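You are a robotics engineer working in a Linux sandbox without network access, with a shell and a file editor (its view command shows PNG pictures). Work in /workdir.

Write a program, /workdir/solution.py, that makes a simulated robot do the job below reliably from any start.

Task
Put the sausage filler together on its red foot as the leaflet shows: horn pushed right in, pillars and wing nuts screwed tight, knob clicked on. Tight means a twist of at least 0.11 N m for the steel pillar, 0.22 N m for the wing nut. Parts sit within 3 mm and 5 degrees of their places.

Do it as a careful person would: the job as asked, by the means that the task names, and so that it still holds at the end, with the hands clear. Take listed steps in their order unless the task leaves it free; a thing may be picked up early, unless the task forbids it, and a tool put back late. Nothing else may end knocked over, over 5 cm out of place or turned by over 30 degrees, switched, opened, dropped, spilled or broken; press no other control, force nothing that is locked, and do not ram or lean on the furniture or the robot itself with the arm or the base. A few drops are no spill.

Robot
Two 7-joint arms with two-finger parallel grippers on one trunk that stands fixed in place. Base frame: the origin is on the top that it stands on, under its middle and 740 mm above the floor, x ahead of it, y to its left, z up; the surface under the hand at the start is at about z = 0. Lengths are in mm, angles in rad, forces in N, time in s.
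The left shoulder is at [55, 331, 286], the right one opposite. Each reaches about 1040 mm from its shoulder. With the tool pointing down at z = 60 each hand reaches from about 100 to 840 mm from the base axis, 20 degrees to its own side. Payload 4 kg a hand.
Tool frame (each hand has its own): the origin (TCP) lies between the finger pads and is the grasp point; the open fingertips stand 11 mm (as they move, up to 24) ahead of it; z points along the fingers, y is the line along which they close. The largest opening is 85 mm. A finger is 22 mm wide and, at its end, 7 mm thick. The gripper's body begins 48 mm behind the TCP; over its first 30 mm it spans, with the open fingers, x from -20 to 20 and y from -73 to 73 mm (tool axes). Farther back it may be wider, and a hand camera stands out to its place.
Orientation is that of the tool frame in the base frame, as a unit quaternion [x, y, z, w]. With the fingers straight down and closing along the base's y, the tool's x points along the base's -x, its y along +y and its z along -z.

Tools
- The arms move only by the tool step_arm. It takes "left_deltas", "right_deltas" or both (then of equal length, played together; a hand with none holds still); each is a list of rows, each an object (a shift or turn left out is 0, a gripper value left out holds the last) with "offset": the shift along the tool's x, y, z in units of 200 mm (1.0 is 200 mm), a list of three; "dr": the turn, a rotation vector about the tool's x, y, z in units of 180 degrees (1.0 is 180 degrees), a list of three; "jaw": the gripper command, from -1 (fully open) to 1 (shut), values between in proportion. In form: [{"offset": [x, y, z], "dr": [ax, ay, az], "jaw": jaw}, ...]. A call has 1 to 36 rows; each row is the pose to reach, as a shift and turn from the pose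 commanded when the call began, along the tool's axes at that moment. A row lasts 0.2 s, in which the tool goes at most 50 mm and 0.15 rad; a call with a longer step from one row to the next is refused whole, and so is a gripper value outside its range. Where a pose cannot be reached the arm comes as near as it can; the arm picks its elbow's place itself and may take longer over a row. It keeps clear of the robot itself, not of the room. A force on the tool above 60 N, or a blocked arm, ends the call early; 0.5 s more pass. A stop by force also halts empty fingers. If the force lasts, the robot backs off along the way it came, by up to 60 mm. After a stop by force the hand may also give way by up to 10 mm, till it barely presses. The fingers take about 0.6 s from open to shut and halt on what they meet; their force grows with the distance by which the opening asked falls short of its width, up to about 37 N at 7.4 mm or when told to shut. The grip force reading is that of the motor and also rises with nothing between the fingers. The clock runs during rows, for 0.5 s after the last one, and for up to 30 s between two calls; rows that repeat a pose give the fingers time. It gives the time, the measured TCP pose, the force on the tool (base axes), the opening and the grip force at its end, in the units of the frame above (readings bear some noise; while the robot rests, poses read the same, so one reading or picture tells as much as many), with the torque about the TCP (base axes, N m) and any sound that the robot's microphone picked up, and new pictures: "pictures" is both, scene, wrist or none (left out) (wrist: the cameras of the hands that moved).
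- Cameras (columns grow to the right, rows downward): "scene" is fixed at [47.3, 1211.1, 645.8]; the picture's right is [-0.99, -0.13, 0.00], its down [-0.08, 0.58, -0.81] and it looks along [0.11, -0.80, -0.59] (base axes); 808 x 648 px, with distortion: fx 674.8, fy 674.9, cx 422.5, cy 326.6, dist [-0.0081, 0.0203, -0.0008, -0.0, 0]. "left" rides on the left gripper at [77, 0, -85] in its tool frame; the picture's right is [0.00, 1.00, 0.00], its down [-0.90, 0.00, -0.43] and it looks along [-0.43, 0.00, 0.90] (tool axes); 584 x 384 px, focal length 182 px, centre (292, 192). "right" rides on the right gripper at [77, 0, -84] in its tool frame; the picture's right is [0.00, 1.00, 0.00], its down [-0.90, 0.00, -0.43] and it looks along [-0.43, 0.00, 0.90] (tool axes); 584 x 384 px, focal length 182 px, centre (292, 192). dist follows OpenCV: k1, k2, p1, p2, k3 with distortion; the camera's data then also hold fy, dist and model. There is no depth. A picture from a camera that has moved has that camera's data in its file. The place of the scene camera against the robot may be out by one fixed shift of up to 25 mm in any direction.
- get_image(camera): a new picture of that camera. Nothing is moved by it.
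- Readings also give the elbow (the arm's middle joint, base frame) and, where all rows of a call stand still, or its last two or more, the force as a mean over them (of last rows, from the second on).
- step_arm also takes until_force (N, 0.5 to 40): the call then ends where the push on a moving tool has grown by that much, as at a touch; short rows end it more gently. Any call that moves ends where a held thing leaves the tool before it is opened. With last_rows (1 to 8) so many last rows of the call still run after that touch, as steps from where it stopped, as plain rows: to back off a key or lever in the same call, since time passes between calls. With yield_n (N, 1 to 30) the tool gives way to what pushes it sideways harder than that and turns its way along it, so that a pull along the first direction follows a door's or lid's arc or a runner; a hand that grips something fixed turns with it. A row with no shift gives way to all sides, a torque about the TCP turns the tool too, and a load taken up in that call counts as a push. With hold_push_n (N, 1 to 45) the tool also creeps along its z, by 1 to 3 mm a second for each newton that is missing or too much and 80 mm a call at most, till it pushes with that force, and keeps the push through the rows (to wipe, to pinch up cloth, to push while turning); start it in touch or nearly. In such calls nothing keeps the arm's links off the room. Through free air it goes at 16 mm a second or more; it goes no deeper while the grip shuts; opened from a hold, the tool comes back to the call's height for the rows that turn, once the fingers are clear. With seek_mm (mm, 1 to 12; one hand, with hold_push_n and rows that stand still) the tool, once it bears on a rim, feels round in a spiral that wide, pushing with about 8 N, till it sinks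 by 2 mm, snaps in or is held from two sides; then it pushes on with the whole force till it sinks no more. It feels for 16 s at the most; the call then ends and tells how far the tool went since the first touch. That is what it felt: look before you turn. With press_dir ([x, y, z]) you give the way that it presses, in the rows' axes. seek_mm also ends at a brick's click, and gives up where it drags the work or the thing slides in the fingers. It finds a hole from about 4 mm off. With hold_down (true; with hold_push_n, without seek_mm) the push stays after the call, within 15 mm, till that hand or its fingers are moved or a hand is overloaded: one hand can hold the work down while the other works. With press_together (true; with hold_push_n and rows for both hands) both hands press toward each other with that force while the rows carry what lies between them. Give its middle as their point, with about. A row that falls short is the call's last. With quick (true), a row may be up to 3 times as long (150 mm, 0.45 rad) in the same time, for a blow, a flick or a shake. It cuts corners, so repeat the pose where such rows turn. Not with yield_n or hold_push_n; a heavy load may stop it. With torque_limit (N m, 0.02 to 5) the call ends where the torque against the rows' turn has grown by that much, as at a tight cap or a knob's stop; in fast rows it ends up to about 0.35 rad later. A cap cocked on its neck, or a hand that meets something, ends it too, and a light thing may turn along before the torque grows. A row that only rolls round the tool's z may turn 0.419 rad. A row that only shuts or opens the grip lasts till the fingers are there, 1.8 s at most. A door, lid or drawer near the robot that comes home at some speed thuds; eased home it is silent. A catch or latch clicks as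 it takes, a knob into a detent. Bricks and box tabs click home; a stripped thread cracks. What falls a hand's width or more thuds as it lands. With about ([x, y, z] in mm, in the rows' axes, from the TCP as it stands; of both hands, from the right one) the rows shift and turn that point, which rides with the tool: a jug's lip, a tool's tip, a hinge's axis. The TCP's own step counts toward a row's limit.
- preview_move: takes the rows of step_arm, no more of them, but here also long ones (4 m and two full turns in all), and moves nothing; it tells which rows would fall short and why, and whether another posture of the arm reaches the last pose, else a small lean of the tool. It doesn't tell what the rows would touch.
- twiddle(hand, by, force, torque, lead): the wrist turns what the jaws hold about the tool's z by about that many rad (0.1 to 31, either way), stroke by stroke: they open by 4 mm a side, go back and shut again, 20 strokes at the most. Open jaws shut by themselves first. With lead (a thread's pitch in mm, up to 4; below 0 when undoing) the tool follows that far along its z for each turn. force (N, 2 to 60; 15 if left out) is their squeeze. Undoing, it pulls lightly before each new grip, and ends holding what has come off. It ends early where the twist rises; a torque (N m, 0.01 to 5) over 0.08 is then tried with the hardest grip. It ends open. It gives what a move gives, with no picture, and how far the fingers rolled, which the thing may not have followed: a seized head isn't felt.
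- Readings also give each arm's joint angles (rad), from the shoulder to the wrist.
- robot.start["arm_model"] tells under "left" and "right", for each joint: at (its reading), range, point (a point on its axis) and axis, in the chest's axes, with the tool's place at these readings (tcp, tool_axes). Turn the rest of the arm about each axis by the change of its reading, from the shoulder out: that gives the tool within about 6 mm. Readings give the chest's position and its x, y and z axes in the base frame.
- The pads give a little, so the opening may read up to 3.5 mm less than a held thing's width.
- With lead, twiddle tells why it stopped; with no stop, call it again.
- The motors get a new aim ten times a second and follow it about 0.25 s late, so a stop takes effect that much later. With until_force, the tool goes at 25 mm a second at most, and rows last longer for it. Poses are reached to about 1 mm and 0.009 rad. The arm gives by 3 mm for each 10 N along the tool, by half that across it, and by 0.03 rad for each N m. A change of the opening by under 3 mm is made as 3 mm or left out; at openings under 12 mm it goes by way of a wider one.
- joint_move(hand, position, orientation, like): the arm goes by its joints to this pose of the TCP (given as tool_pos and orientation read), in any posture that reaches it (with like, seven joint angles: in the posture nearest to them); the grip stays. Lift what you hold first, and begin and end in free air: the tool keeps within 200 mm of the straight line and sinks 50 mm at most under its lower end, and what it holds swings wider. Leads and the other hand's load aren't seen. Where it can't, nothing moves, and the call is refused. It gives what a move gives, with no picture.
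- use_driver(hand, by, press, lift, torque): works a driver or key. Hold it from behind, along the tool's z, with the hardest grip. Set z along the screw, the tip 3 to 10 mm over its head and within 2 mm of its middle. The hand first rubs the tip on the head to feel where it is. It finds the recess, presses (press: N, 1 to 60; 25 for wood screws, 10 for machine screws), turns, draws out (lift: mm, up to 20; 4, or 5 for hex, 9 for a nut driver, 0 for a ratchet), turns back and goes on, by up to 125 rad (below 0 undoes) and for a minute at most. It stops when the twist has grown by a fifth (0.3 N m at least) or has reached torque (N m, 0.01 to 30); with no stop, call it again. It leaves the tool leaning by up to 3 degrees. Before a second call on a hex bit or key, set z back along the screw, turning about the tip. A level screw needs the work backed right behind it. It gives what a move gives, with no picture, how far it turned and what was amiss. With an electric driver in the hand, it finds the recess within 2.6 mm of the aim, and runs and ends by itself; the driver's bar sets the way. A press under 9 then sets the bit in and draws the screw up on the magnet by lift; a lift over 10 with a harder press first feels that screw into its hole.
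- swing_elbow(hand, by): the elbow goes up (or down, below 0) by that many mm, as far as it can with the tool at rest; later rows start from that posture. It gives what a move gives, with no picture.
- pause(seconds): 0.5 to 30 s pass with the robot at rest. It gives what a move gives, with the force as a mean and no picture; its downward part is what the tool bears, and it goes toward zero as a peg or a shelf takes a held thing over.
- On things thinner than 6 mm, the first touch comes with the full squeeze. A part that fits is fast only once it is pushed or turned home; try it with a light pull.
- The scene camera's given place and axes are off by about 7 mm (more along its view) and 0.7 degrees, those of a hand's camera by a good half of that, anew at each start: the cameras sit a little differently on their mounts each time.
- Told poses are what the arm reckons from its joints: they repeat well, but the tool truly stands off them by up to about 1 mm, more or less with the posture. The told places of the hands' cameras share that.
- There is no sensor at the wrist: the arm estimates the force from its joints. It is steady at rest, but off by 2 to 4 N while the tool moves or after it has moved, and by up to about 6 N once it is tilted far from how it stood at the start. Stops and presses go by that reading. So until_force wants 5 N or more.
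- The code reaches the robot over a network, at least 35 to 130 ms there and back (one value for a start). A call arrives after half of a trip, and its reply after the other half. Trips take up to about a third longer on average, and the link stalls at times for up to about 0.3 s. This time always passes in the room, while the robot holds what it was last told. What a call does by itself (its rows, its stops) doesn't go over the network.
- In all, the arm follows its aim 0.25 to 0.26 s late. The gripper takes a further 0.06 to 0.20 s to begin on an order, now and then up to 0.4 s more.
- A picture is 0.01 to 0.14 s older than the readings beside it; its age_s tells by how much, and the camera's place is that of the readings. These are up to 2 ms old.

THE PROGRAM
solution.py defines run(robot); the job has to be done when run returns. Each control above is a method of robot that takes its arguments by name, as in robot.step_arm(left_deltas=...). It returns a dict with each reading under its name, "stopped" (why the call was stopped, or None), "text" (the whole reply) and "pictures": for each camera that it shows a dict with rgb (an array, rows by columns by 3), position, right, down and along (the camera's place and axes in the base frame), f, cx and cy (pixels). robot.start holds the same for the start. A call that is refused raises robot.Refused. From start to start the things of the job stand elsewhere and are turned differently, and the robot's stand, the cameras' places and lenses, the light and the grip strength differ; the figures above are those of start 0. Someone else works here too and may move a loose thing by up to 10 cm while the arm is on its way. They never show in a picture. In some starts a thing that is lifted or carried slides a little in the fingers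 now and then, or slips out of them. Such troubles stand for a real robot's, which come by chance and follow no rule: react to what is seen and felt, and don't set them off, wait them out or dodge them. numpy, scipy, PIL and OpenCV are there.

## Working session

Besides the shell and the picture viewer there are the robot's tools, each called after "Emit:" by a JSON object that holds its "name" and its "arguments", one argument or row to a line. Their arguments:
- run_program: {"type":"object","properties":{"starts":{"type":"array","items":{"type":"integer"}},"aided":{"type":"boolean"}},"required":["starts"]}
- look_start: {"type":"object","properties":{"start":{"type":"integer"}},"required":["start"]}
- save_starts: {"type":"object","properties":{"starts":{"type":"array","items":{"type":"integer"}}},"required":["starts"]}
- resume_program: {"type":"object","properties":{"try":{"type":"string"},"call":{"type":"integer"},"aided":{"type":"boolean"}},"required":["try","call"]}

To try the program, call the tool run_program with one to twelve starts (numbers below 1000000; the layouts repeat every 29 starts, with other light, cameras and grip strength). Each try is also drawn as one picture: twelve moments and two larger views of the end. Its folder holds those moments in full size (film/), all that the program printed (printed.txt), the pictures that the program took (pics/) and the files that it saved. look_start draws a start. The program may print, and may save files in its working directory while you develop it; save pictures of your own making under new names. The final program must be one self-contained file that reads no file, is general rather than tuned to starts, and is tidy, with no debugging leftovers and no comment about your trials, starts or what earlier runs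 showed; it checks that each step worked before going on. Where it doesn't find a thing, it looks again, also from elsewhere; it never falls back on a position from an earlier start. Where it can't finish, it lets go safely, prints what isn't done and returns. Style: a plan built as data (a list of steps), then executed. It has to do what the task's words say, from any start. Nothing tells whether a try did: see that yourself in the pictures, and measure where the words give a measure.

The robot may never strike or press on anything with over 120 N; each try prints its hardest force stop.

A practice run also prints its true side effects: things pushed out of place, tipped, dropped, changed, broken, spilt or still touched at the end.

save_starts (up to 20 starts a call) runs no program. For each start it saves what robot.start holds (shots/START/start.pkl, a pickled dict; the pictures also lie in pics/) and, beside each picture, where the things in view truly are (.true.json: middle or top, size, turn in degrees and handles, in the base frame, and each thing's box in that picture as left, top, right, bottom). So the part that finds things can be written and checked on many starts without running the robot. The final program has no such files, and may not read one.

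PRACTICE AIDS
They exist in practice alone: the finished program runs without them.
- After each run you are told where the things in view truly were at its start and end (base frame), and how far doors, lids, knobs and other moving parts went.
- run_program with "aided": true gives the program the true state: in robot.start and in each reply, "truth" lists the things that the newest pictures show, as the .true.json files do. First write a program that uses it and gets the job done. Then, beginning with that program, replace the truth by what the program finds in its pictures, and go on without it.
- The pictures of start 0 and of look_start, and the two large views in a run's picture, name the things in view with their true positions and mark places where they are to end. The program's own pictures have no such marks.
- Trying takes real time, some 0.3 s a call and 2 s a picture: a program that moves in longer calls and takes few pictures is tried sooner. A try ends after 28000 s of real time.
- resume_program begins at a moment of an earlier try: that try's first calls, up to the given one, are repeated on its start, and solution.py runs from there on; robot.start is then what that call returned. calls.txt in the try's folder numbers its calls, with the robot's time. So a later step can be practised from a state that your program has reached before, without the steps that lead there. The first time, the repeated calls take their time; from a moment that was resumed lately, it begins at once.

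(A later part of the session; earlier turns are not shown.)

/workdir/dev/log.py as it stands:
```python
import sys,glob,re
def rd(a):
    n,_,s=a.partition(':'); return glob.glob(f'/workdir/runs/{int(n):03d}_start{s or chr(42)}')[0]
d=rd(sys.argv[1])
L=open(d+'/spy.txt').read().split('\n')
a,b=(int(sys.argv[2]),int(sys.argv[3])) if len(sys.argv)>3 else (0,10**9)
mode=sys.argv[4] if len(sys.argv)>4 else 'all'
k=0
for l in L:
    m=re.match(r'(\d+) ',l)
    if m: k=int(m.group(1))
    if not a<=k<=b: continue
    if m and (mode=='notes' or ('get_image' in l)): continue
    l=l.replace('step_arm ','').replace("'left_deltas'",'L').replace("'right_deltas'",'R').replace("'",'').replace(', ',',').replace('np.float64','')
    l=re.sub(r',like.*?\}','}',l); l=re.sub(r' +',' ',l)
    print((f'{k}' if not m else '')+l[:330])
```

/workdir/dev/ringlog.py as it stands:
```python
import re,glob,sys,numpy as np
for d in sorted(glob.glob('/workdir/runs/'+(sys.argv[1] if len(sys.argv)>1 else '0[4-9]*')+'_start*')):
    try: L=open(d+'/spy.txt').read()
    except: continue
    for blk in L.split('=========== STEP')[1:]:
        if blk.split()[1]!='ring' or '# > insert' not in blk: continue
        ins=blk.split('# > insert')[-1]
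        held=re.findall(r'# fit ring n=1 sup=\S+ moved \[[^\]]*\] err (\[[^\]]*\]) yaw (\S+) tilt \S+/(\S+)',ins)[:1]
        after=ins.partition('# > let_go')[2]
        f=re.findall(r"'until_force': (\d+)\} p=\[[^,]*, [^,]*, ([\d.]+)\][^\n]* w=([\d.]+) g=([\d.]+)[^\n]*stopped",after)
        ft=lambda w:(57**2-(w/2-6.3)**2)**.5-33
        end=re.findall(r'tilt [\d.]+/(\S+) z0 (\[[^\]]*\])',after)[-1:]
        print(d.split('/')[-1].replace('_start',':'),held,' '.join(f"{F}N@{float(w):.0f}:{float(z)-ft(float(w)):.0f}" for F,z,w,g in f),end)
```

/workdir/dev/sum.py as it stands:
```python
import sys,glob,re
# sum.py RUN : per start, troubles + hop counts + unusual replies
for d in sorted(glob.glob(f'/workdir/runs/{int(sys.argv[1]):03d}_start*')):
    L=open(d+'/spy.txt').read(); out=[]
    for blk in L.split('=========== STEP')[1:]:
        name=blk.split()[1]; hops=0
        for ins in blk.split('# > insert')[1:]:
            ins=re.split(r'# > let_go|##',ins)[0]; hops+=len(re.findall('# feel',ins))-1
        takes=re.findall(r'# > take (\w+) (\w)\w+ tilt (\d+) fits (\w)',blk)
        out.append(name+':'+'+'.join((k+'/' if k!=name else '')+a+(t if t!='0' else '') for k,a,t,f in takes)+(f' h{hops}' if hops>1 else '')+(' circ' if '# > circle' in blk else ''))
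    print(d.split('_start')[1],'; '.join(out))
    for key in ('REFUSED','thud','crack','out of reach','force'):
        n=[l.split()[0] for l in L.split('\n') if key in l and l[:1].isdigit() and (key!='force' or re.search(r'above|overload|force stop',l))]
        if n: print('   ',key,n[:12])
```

Emit:
{"name": "run_program", "arguments": {
  "starts": [97,99,100],
  "aided": true
}}

```text
start 97: the program ran to its end; ended at 1678 s after 1073 calls; force stops 0; side effects: none; picture: runs/061_start97/film.png
truly, at the start (base frame, mm): steel barrel middle [332.0, 91.0, 45.0], turned 12.0 degrees; white piston middle [179.0, 349.0, 66.0], turned -65.0 degrees; red crossbar middle [87.0, 702.0, 7.0], turned 36.0 degrees; rubber buffer middle [220.0, 194.0, 7.0], turned 174.0 degrees; white filling horn middle [312.0, 611.0, 13.0], turned -87.0 degrees; steel pillar middle [199.0, 507.0, 88.0], turned -71.0 degrees; steel pillar middle [255.0, 526.0, 88.0], turned -71.0 degrees; wing nut middle [128.0, 581.0, 11.0], turned 80.0 degrees; wing nut middle [354.0, 674.0, 11.0], turned -16.0 degrees; wooden push knob middle [298.0, 163.0, 17.0], turned 178.0 degrees; white back panel middle [332.0, 825.0, 112.0], turned 90.0 degrees; clear front panel middle [372.0, 825.0, 112.0], turned 90.0 degrees; notched end panel middle [412.0, 825.0, 112.0], turned 90.0 degrees; green resistor block middle [364.0, 4.0, 11.0], turned -87.0 degrees; notched end panel middle [452.0, 825.0, 112.0], turned 90.0 degrees; blue link middle [302.0, 3.0, 8.0], turned -87.0 degrees
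truly, at the end (base frame, mm): orange seal ring middle [298.0, 509.0, 13.0], turned 55.0 degrees; steel barrel middle [332.0, 91.0, 45.0], turned 12.0 degrees; white piston middle [350.0, 529.0, 66.0], turned 27.0 degrees; red crossbar middle [87.0, 702.0, 7.0], turned 36.0 degrees; rubber buffer middle [220.0, 194.0, 7.0], turned 174.0 degrees; white filling horn middle [220.0, 370.0, 32.0], turned -90.0 degrees; steel pillar middle [310.0, 432.0, 102.0], turned -165.0 degrees; steel pillar middle [310.0, 308.0, 102.0], turned 15.0 degrees; wing nut middle [128.0, 581.0, 11.0], turned 80.0 degrees; wing nut middle [354.0, 674.0, 11.0], turned -16.0 degrees; wooden push knob middle [298.0, 163.0, 17.0], turned 178.0 degrees; white back panel middle [332.0, 825.0, 112.0], turned 90.0 degrees; clear front panel middle [372.0, 825.0, 112.0], turned 90.0 degrees; notched end panel middle [412.0, 825.0, 112.0], turned 90.0 degrees; notched end panel middle [452.0, 825.0, 112.0], turned 90.0 degrees; panel rack middle [390.0, 825.0, 21.0], turned 90.0 degrees
horn: done
pillar: done
pillar: done
ring: the part slipped out of the fingers
ring: no loose ring is to be seen
ring: no loose ring is to be seen
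ring: no loose ring is to be seen
ring: no loose ring is to be seen
ring: no loose ring is to be seen
ring: no loose ring is to be seen
ring: no loose ring is to be seen
ring: no loose ring is to be seen
ring: no loose ring is to be seen
ring: no loose ring is to be seen
ring: no loose ring is to be seen
Stopped, as the ring could not be fitted. Not done: ring, barrel, piston, crossbar, nut, nut, buffer, knob.

start 99: the program ran to its end; ended at 1778 s after 726 calls; force stops 0; side effects: none; picture: runs/061_start99/film.png
truly, at the start (base frame, mm): orange seal ring middle [143.0, -87.0, 4.0], turned -82.0 degrees; steel barrel middle [124.0, 58.0, 45.0], turned -129.0 degrees; white piston middle [254.0, -111.0, 66.0], turned -85.0 degrees; red crossbar middle [167.0, 294.0, 7.0], turned -89.0 degrees; rubber buffer middle [328.0, -100.0, 7.0], turned 166.0 degrees; white filling horn middle [258.0, 336.0, 13.0], turned -86.0 degrees; steel pillar middle [341.0, 227.0, 88.0], turned -79.0 degrees; steel pillar middle [400.0, 238.0, 88.0], turned -79.0 degrees; wing nut middle [262.0, 397.0, 11.0], turned 116.0 degrees; wing nut middle [515.0, 370.0, 11.0], turned -148.0 degrees; wooden push knob middle [377.0, -191.0, 17.0], turned 120.0 degrees; pillar block middle [370.0, 232.0, 13.0], turned 11.0 degrees; clear front panel middle [372.0, 525.0, 112.0], turned 90.0 degrees; notched end panel middle [412.0, 525.0, 112.0], turned 90.0 degrees; white back panel middle [332.0, 525.0, 112.0], turned 90.0 degrees; notched end panel middle [452.0, 525.0, 112.0], turned 90.0 degrees
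truly, at the end (base frame, mm): orange seal ring middle [310.0, 69.0, 59.0], turned 38.0 degrees; steel barrel middle [310.0, 70.0, 108.0], turned 171.0 degrees; white piston middle [311.0, 70.0, 141.0], turned -160.0 degrees; red crossbar middle [311.0, 69.0, 161.0], turned -90.0 degrees; rubber buffer middle [311.0, 70.0, 175.0], turned 90.0 degrees; white filling horn middle [220.0, 70.0, 32.0], turned -90.0 degrees; steel pillar middle [310.0, 132.0, 102.0], turned -165.0 degrees; steel pillar middle [310.0, 8.0, 102.0], turned -120.0 degrees; wing nut middle [310.0, 132.0, 178.0], turned -129.0 degrees; wing nut middle [310.0, 8.0, 178.0], turned 96.0 degrees; wooden push knob middle [311.0, 70.0, 210.0], turned 44.0 degrees; biltong box leaflet middle [202.0, 915.0, 133.0], turned 90.0 degrees; biltong box frame middle [492.0, 795.0, 112.0], turned 90.0 degrees; white back panel middle [332.0, 525.0, 112.0], turned 90.0 degrees; clear front panel middle [372.0, 525.0, 112.0], turned 90.0 degrees; notched end panel middle [412.0, 525.0, 112.0], turned 90.0 degrees
horn: done
pillar: done
pillar: done
ring: done
barrel: done
piston: done
crossbar: the right arm does not reach [167. 293. 245.]
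crossbar: the right arm does not reach [167. 293. 245.]
crossbar: the right arm does not reach [167. 293. 245.]
crossbar: the right arm does not reach [167. 293. 245.]
crossbar: done
nut: done
nut: done
buffer: done
knob: done

start 100: the program ran to its end; ended at 1554 s after 674 calls; force stops 0; side effects: none; picture: runs/061_start100/film.png
truly, at the start (base frame, mm): orange seal ring middle [307.0, -383.0, 4.0], turned -164.0 degrees; steel barrel middle [289.0, -285.0, 45.0], turned -125.0 degrees; white piston middle [150.0, -165.0, 66.0], turned -71.0 degrees; red crossbar middle [159.0, 56.0, 7.0], turned 108.0 degrees; rubber buffer middle [223.0, -129.0, 7.0], turned -128.0 degrees; white filling horn middle [319.0, 108.0, 13.0], turned -100.0 degrees; steel pillar middle [278.0, 35.0, 88.0], turned -91.0 degrees; steel pillar middle [338.0, 33.0, 88.0], turned -91.0 degrees; wing nut middle [306.0, 169.0, 11.0], turned -39.0 degrees; wing nut middle [445.0, 104.0, 11.0], turned -83.0 degrees; wooden push knob middle [370.0, -284.0, 17.0], turned 9.0 degrees; sausage filler leaflet middle [572.0, -209.0, 133.0], turned -90.0 degrees; green resistor block middle [364.0, -496.0, 11.0], turned -87.0 degrees; blue link middle [357.0, -580.0, 8.0], turned -94.0 degrees; blue link middle [302.0, -497.0, 8.0], turned -87.0 degrees; blue link middle [295.0, -577.0, 8.0], turned -89.0 degrees
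truly, at the end (base frame, mm): orange seal ring middle [310.0, -130.0, 59.0], turned -144.0 degrees; steel barrel middle [309.0, -130.0, 108.0], turned -126.0 degrees; white piston middle [309.0, -131.0, 141.0], turned -160.0 degrees; red crossbar middle [310.0, -131.0, 161.0], turned 90.0 degrees; rubber buffer middle [310.0, -130.0, 175.0], turned 83.0 degrees; white filling horn middle [220.0, -130.0, 32.0], turned -90.0 degrees; steel pillar middle [310.0, -192.0, 102.0], turned 45.0 degrees; steel pillar middle [310.0, -68.0, 102.0], turned 46.0 degrees; wing nut middle [310.0, -68.0, 178.0], turned 53.0 degrees; wing nut middle [310.0, -192.0, 178.0], turned 53.0 degrees; wooden push knob middle [309.0, -131.0, 210.0], turned 158.0 degrees; biltong box leaflet middle [202.0, 715.0, 133.0], turned 90.0 degrees; circuit leaflet middle [568.0, -780.0, 133.0], turned -90.0 degrees
horn: done
pillar: done
pillar: done
ring: done
barrel: done
piston: done
crossbar: done
nut: done
nut: done
buffer: done
knob: done
```

```bash
cd /workdir; python3 dev/sum.py 061; python3 dev/ringlog.py '061*'; a=$(grep "STEP 3 " runs/061_start97/spy.txt | awk '{print $NF}'); python3 dev/log.py 061:97 $a $((a+62)) | cut -c1-240 | grep -v "# >\|joint_move"
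```

```text
100 horn:buffer/l+r+l; pillar:l h2; pillar:l h2; ring:r7+r; barrel:l7; piston:l7; crossbar:r; nut:r h2; nut:r h2; buffer:l h2; knob:r7 h3
97 horn:piston/l22+l7+l22; pillar:l h2; pillar:l h2; ring:l22+l circ
    thud ['236']
99 horn:barrel/r7+l15; pillar:l h2; pillar:l h2; ring:l; barrel:r; piston:l; crossbar:r22+r22+r22+r22+l45+l circ; nut:l h2; nut:r30+l h2; buffer:l; knob:l
    REFUSED ['298', '319', '340', '361', '389']
    out of reach ['299', '320', '341', '362']
061:100 [('[-0.5  -1.86 -0.68]', '-45.3/-147.0', '0')] 6N@46:82 6N@46:80 6N@46:75 [('8', '[58.0, 76.0]')]
061:97 []  [('0', '[0.0, 132.0]')]
061:99 [('[ 0.35 -0.12 -0.32]', '44.8/37.0', '0')] 6N@46:74 [('0', '[55.0, 63.0]')]
202 # fit pillar n=1 sup=0.56 moved [-0.19 -0.2 -1.11] err [ 0.27 -0.99 -0.91] yaw 104.2/-165.0 tilt 1.1/0 z0 [30.0,175.0]
202 ## pillar: done
202 # =========== STEP 3 ring at spy call 202
203 598.2 {L: 2} p=[310.5,431.7,260.2] F=[0.0,-0.9,-0.1] T=[0.36,0.15,0.0] w=85.1 g=0.2 q=-1.86,0.22,-1.66,2.03,0.24,1.14,1.44 
206 # confirm ring n=1 sup=0.77 moved [-0.31 -0.09 0. ] err [0.07 0.16 0. ] yaw 120.0/49.0 tilt 0.0/0 z0 [0.0,8.0]
207 609.5 {L: 1} p=[90.6,161.8,221.7] F=[1.5,-2.0,-1.5] T=[0.52,0.32,0.05] w=16.8 g=0.2 q=1.18,0.10,-0.07,2.15,-0.07,1.28,-0.17 
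208 615.9 {L: 29,until_force: 9} p=[90.0,162.3,77.5] F=[2.3,-1.1,0.0] T=[0.26,0.32,0.17] w=16.8 g=0.1 q=1.21,0.46,-0.04,2.37,-0.09,0.70,-0.13 
208 # feel False short [-0.89 0.39 0.22] 
209 616.7 {L: 1} p=[92.0,161.3,73.1] F=[0.1,0.0,-0.9] T=[0.13,0.23,0.07] w=16.8 g=0.2 q=1.21,0.48,-0.04,2.36,-0.09,0.69,-0.12 
210 # confirm ring n=1 sup=0.59 moved [-0.01 -0.13 0. ] err [0.06 0.03 0. ] yaw 120.0/49.0 tilt 0.0/0 z0 [0.0,8.0]
211 619.3 {L: 9,until_force: 9} p=[90.5,162.0,32.8] F=[1.2,-1.6,0.5] T=[0.25,0.36,0.04] w=16.8 g=0.1 q=1.21,0.61,-0.05,2.39,-0.10,0.53,-0.11 
211 # feel False short [-0.38 0.22 0.52] 
212 620.1 {L: 1} p=[90.6,161.6,28.0] F=[1.8,-1.5,0.0] T=[0.31,0.36,0.14] w=16.8 g=0.1 q=1.21,0.63,-0.05,2.39,-0.10,0.51,-0.11 
213 621.3 {L: 1} p=[90.4,162.0,28.4] F=[0.2,-0.9,1.1] T=[0.35,0.13,0.03] w=3.5 g=26.7 q=1.21,0.63,-0.05,2.39,-0.10,0.51,-0.11 
214 635.0 {L: 36} p=[247.0,313.2,138.9] F=[-0.8,-0.6,-1.0] T=[0.19,0.03,0.08] w=3.5 g=26.9 q=0.27,0.32,0.41,2.25,-0.21,1.00,0.03 
215 641.6 {L: 30} p=[220.5,605.4,57.9] F=[-2.7,1.0,1.9] T=[0.15,-0.36,0.14] w=3.5 g=26.6 q=-0.69,0.78,0.67,1.92,-0.55,1.09,0.31 
216 642.4 {L: 1} p=[221.0,605.7,84.3] F=[-1.7,0.2,1.2] T=[0.18,-0.2,0.02] w=3.5 g=26.7 q=-0.67,0.72,0.70,1.90,-0.51,1.14,0.27 
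218 646.5 {L: 4} p=[257.2,668.8,53.1] F=[-1.0,1.1,1.6] T=[0.02,-0.08,-0.05] w=3.5 g=26.5 q=-1.22,0.77,-0.00,1.72,-0.26,1.00,-0.43 
219 647.5 {L: 2,until_force: 9} p=[256.8,668.2,44.2] F=[-0.6,1.5,1.9] T=[-0.11,-0.03,0.08] w=3.5 g=26.6 q=-1.23,0.78,-0.00,1.73,-0.27,0.98,-0.42 
219 # feel False short [ 0.09 -0.28 -0.2 ] [230.21 658.93 15.69]
220 # fit ring n=1 sup=0.54 moved [ 0.33 -0.08 -0.56] err [ 0.65 -1.09 -1.04] yaw -75.7/-148.0 tilt 2.6/3 z0 [14.0,26.0]
220 # fit ring n=1 sup=0.55 moved [ 0.19 -0.81 -1.24] err [ 0.51 -1.83 -1.72] yaw -75.5/-148.0 tilt 2.4/3 z0 [14.0,26.0]
220 # fit ring n=1 sup=0.30 moved [ 0.38 -0.89 0.04] err [ 0.69 -1.91 -5.44] yaw -74.9/-148.0 tilt 6.4/3 z0 [14.0,26.0]
220 # fit ring n=1 sup=0.33 moved [ 0.07 -0.25 1.47] err [ 0.38 -1.27 -9.01] yaw -74.7/-148.0 tilt 1.9/3 z0 [14.0,26.0]
221 650.4 {L: 23,until_force: 5} p=[256.9,669.1,28.8] F=[-2.2,0.2,3.9] T=[0.36,-0.21,0.23] w=3.5 g=26.7 q=-1.23,0.83,-0.00,1.71,-0.27,0.97,-0.41 stopped in row 10 (left hand): the force on the tool changed by as much as was asked; the comma
221 # feel True short [ 0.71 -0.93 30.24] [230.53 659.4 -0. ]
222 651.4 {L: 1} p=[256.9,669.0,28.6] F=[-1.9,0.6,3.1] T=[0.37,-0.22,0.23] w=16.8 g=0.0 q=-1.23,0.83,-0.00,1.71,-0.27,0.97,-0.41 
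223 654.1 {L: 4} p=[256.2,668.8,197.4] F=[-2.3,1.4,1.5] T=[0.08,-0.31,0.06] w=16.8 g=0.0 q=-1.20,0.55,0.04,1.58,-0.25,1.37,-0.50 
224 655.5 {L: 1} p=[256.3,668.9,196.9] F=[-2.1,1.6,1.5] T=[0.06,-0.27,0.03] w=84.8 g=0.1 q=-1.20,0.55,0.04,1.57,-0.25,1.38,-0.50 
226 # confirm ring n=1 sup=0.77 moved [0.86 0.85 0. ] err [ 0.86 -0.95 0. ] yaw -60.0/-148.0 tilt 0.0/0 z0 [0.0,8.0]
227 659.2 {L: 1} p=[255.3,674.1,196.8] F=[0.4,0.1,0.4] T=[0.04,0.15,0.07] w=17.3 g=0.1 q=-1.01,0.33,0.06,1.84,-0.02,0.97,-1.01 
228 664.8 {L: 25,until_force: 9} p=[255.7,673.9,76.1] F=[0.9,-0.7,-0.1] T=[0.28,0.16,0.06] w=17.3 g=0.1 q=-1.03,0.55,0.04,2.00,-0.03,0.60,-1.02 
228 # feel False short [ 0.42 -0.25 -0.28] 
229 665.6 {L: 1} p=[254.3,674.0,73.0] F=[0.9,-0.7,0.4] T=[0.16,0.19,0.11] w=17.3 g=0.2 q=-1.04,0.55,0.03,2.00,-0.03,0.58,-1.00 
230 # confirm ring n=1 sup=0.68 moved [-0.46 0.72 0. ] err [ 0.4 -0.22 0. ] yaw -60.0/-148.0 tilt 0.0/0 z0 [0.0,8.0]
231 668.1 {L: 9,until_force: 9} p=[255.1,674.5,30.8] F=[0.7,0.4,0.9] T=[0.09,0.11,0.16] w=17.3 g=0.1 q=-1.04,0.65,0.03,2.03,-0.04,0.46,-0.99 
231 # feel False short [ 0.28 -0.38 -0.58] 
232 669.0 {L: 1} p=[254.7,675.2,27.1] F=[-0.1,-1.6,1.4] T=[0.4,0.09,0.0] w=17.3 g=0.2 q=-1.04,0.66,0.03,2.02,-0.04,0.47,-0.99 
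233 670.0 {L: 1} p=[254.9,675.4,27.4] F=[0.3,-0.9,0.7] T=[0.35,0.15,-0.04] w=5.1 g=28.7 q=-1.04,0.66,0.03,2.02,-0.04,0.47,-0.99 
234 672.5 {L: 2} p=[258.6,659.0,53.0] F=[0.4,-0.8,0.2] T=[0.21,-0.04,0.04] w=5.1 g=28.7 q=-1.01,0.58,0.03,2.05,-0.04,0.51,-0.99 
236 680.1 {L: 25} p=[336.8,476.9,217.8] F=[0.4,0.2,0.9] T=[0.09,0.23,0.05] w=0.0 g=22.5 q=-0.59,0.13,-0.11,2.04,0.02,0.97,-2.15 heard: thud | stopped in row 17 (left hand): the held thing left the tool; the commanded pose is now the measure
236 ## ring: the part slipped out of the fingers
237 681.7 {L: 1} p=[336.8,476.5,217.8] F=[0.1,0.1,0.8] T=[0.15,0.15,0.0] w=16.8 g=0.0 q=-0.59,0.13,-0.11,2.04,0.01,0.97,-2.15 
238 683.2 {L: 1} p=[336.8,476.4,217.7] F=[0.2,0.1,0.6] T=[0.15,0.15,-0.01] w=85.1 g=0.1 q=-0.59,0.13,-0.11,2.04,0.01,0.97,-2.15 
246 # confirm block n=4 sup=0.69 moved [-0.15 -0.87 0. ] err [ 1.87 -1.13 -5. ] yaw 19.0/19.0 tilt 0.0/0 z0 [0.0,25.0]
246 # confirm piston n=4 sup=0.55 moved [ 0.83 -0.15 0. ] err [ 0.79 -0.51 0. ] yaw -75.0/27.0 tilt 0.0/0 z0 [0.0,132.0]
246 # sightings ring [(0.13,0.25,298,508,4),(0.04,0.16,294,428,4),(0.04,0.14,327,427,4),(0.0,0.2,509,483,4)]
246 # search ring LOST
246 # truth {name: orange seal ring,centre: [298.0,509.0,13.0],size: [60.0,60.0,8.0],yaw: 55.0,tilt: 162,foot_top_z: [-2.0,29.0]}
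250 726.3 {L: 2} p=[244.6,31.0,330.5] F=[1.0,-1.3,0.2] T=[0.32,0.25,0.06] w=85.1 g=0.1 q=0.95,0.10,-0.07,1.67,0.01,1.36,0.55 
252 728.2 {L: 2} p=[295.0,88.2,329.6] F=[-1.0,-0.9,0.8] T=[0.25,-0.11,0.07] w=85.1 g=0.0 q=0.81,0.07,0.01,1.71,-0.00,1.36,0.78 
254 729.5 {L: 2} p=[245.4,150.4,330.9] F=[0.6,-0.7,2.0] T=[0.31,0.18,0.09] w=85.1 g=0.1 q=0.78,-0.12,0.02,1.89,0.00,1.37,0.80 
256 730.6 {L: 2} p=[294.9,211.1,330.3] F=[0.2,-0.8,0.2] T=[0.34,0.14,0.09] w=85.1 g=0.2 q=0.67,-0.11,0.18,1.88,0.02,1.37,1.08 
260 733.7 {L: 2} p=[294.8,330.9,329.6] F=[0.2,-1.8,-0.4] T=[0.46,0.08,0.15] w=85.1 g=0.0 q=0.26,-0.18,0.22,1.95,0.04,1.38,1.52 
262 735.6 {L: 2} p=[245.0,390.3,330.3] F=[-0.3,-0.4,0.7] T=[0.24,0.05,0.12] w=85.1 g=0.0 q=0.20,-0.31,0.35,2.02,0.11,1.42,1.69 
264 736.7 {L: 2} p=[295.5,450.7,329.4] F=[0.0,-0.1,-0.5] T=[0.06,0.03,0.04] w=85.1 g=0.0 q=0.17,-0.14,0.56,1.90,0.07,1.37,1.94 
```

```bash
cd /workdir && wc -l src/*.py && ls runs | tail -12
```

```text
   19 src/00_head.py
  182 src/10_geometry.py
  133 src/20_parts.py
   38 src/25_hand.py
  165 src/30_vision.py
  113 src/35_search.py
  176 src/40_arm.py
   43 src/50_room.py
  120 src/55_bench.py
  156 src/60_moves.py
   72 src/65_airway.py
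  441 src/70_job.py
   41 src/90_plan.py
 1699 total
053_start95
053_start96
054_start95
055_start95
056_start95
057_start95
058_start95
059_start95
060_start95
061_start100
061_start97
061_start99
```

```bash
cd /workdir && cat src/55_bench.py
```

```text
# ------------------------------------------------------------------ the bench

SEEN, FAIRLY_SEEN, CLEARLY_SEEN = 0.22, 0.35, 0.55
LIKELY = 0.12
MAST = Shape(rod(50, 0, 110), box((-120, 74), (-30, 30), (0, 110)), rod(24, 110, 400))
ARM_BASE = Shape(rod(50, 0, 400))


class Bench:
    """What is known of the table: the kit's things, and the room that everything else takes up."""

    def __init__(self, names, chest, shoulders):
        self.parts = [Part(KINDS[name]) for name in ("foot", "block", *names)]
        self.foot, self.block = self.parts[:2]
        self.posts = [(MAST, upright(*chest[:2]))] + [(ARM_BASE, upright(*place[:2])) for place in shoulders]
        self.others = Room()
        self.kit_area, self.survey, self.first_places, self.letdowns = None, [], [], []

    def known(self, *but):
        return [part for part in self.parts if not part.lost and part not in but]

    def loose(self, *but):
        return [part for part in self.known(*but) if part.kind.pinches and not part.fitted]

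    def things(self, *but):
        return [part.thing for part in self.known(*but)] + self.posts

    def screens(self, part):
        """The things that may hide some of this part."""
        return [(shape, pose) for shape, pose in self.things(part) if part.distance(pose.apply(shape.middle)) < 180]

    def room(self, *but, extra=()):
        """The room that is taken up, also by lost parts that may still be where they were."""
        return self.others.with_things([part.thing for part in self.parts if part.pose and part not in but] + list(extra))

    def landing(self, part, pose):
        """The part's pose when it has fallen straight down from this one."""
        points = pose.apply(part.kind.shape.edges[:, :3])
        return pose.moved(np.clip(self.room(part).overlap(points, 12), -points[:, 2].min(), 0) * Z)

    def give_up(self, part):
        """Count the part as lost, and put less trust in further sightings of it at this place."""
        part.lost = True
        self.letdowns.append(Part(part.kind, part.pose))

    def chart(self, sweeps):
        """Take note of all that is no part of the kit, and of the area over which the kit is spread."""
        clouds = [relief(view, (before, after)) for sweep in sweeps
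                  for before, view, after in zip(sweep, sweep[1:], sweep[2:])]
        self.others = Room().with_points(clouds).without([part.thing for part in self.known()], 20).without(self.posts, 45)
        self.survey, self.first_places = sum(sweeps, []), [Part(part.kind, part.pose) for part in self.known()]
        self.kit_area = Delaunay(np.vstack([part.pose.apply(part.kind.shape.corners)[:, :2] for part in self.known()]))

    def confirm(self, part, views, least=SEEN):
        """Bring the part's place up to date and tell how well it shows; it is lost if it does not show there."""
        def from_guess(shift):
            return locate(part.kind, part.pose.moved(shift), views, (2.5, 2, 1.5, 1.5), self.screens(part))

        seen = from_guess(0)
        if seen.support < CLEARLY_SEEN:
            seen = best_of([seen, *map(from_guess, ring_of(3.5, 6) + ring_of(7, 10))])
        if seen.support < least:
            self.give_up(part)
        else:
            part.pose = seen.pose
        return seen.support

    def seek_on_seat(self, part, seat, entry, views):
        """See whether a part that was lost over its seat has come down on it, right in or not."""
        guesses = [upright(*seat.p + height * Z, part.pose.yaw) for height in range(0, entry - 4, 5)]
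        seen = best_of(locate(part.kind, pose, views, (3, 2, 1.5), self.screens(part), ON_SEAT) for pose in guesses)
        if seen.support > FAIRLY_SEEN:
            part.pose, part.lost = seen.pose, False

    def examine(self, sighting, views, strayed):
        """Rate a sighting by its edges too.

        A part that has strayed may rest askew on other things, and edges that were there from the first are not its own.
        """
        likeness, part = sighting
        kind, screens = part.kind, self.screens(part)
        if self.others.overlap(part.middle[None], 0) > part.middle[2] + 25:
            return Sighting(0, part)
        laid, old = locate(kind, part.pose, views, (3, 2, 1.5), screens), 0
        if strayed and not any(first.kind is kind and first.distance(part.middle) < 25 for first in self.first_places):
            old = locate(kind, laid.pose, self.survey, (2, 1.5)).support
        if strayed and likeness * (CLEARLY_SEEN - old) > LIKELY:
            propped = Room().with_things(screens).overlap(laid.pose.apply(kind.shape.edges[:, :3]), 2) > 2
            fits = [locate(kind, pose.moved(lift * Z), views, (4, 3, 2, 1.5), screens, ASKEW if propped else ON_TABLE)
                    for pose in part.lookalikes() for lift in (0, 10)[:1 + propped]]
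            laid = best_of([laid._replace(support=laid.support + 0.03), *fits])
        found = Part(kind, kind.settled(laid.pose))
        trust = 0.7 ** sum(other.kind is kind and other.distance(found.middle) < 20
                           and abs(other.pose.R[2] @ found.pose.R[2]) > 0.9 for other in self.letdowns)
        return Sighting(trust * likeness * (laid.support - old), found)

    def search(self, overview, parts, strayed=False):
        """Give each lost part the best sighting of its kind that no other thing accounts for."""
        kinds = {part.kind: None for part in parts if part.lost}
        sightings = [self.examine(sighting, overview.views, strayed) for kind in kinds for sighting in
                     overview.sightings(kind, [rest for rest in kind.rests if strayed or not rest.tilt.any()])]
        for rating, found in sorted(sightings, key=lambda sighting: -sighting.rating):
            seeker = next((part for part in parts if part.lost and part.kind is found.kind), None)
            if seeker and rating > LIKELY and not any(
                    other.holds(found.middle) or found.holds(other.middle) for other in self.known()):
                seeker.pose, seeker.lost = found.pose, False
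                if self.others.overlap(found.middle[None], 0) > 0:
                    self.others = self.others.without([found.thing], 20)

    def free_spots(self, room, shape, poses, count=6):
        """These poses of the shape, moved to the roomiest places amid the kit that lie well apart from each other."""
        space = CELL * cv2.distanceTransform(np.uint8(room.heights == BARE), cv2.DIST_L2, 5)
        places = np.array([*product(range(200, 500, 10), self.foot.pose.p[1] + np.arange(-400, 400, 10), [0])])
        places = places[self.kit_area.find_simplex(places[:, :2]) >= 0]
        gaps = np.array([space[Room.cells(places[:, None] + pose.apply(shape.edges[::4, :3]))].min(0) for pose in poses])
        spots = []
        for k in np.argsort(-gaps.max(0)):
            if len(spots) < count and all(length(places[k] - places[spot]) > 90 for spot in spots):
                spots.append(k)
        return [pose.moved(places[k]) for k in spots for pose, gap in zip(poses, gaps[:, k]) if gap > 12]
```

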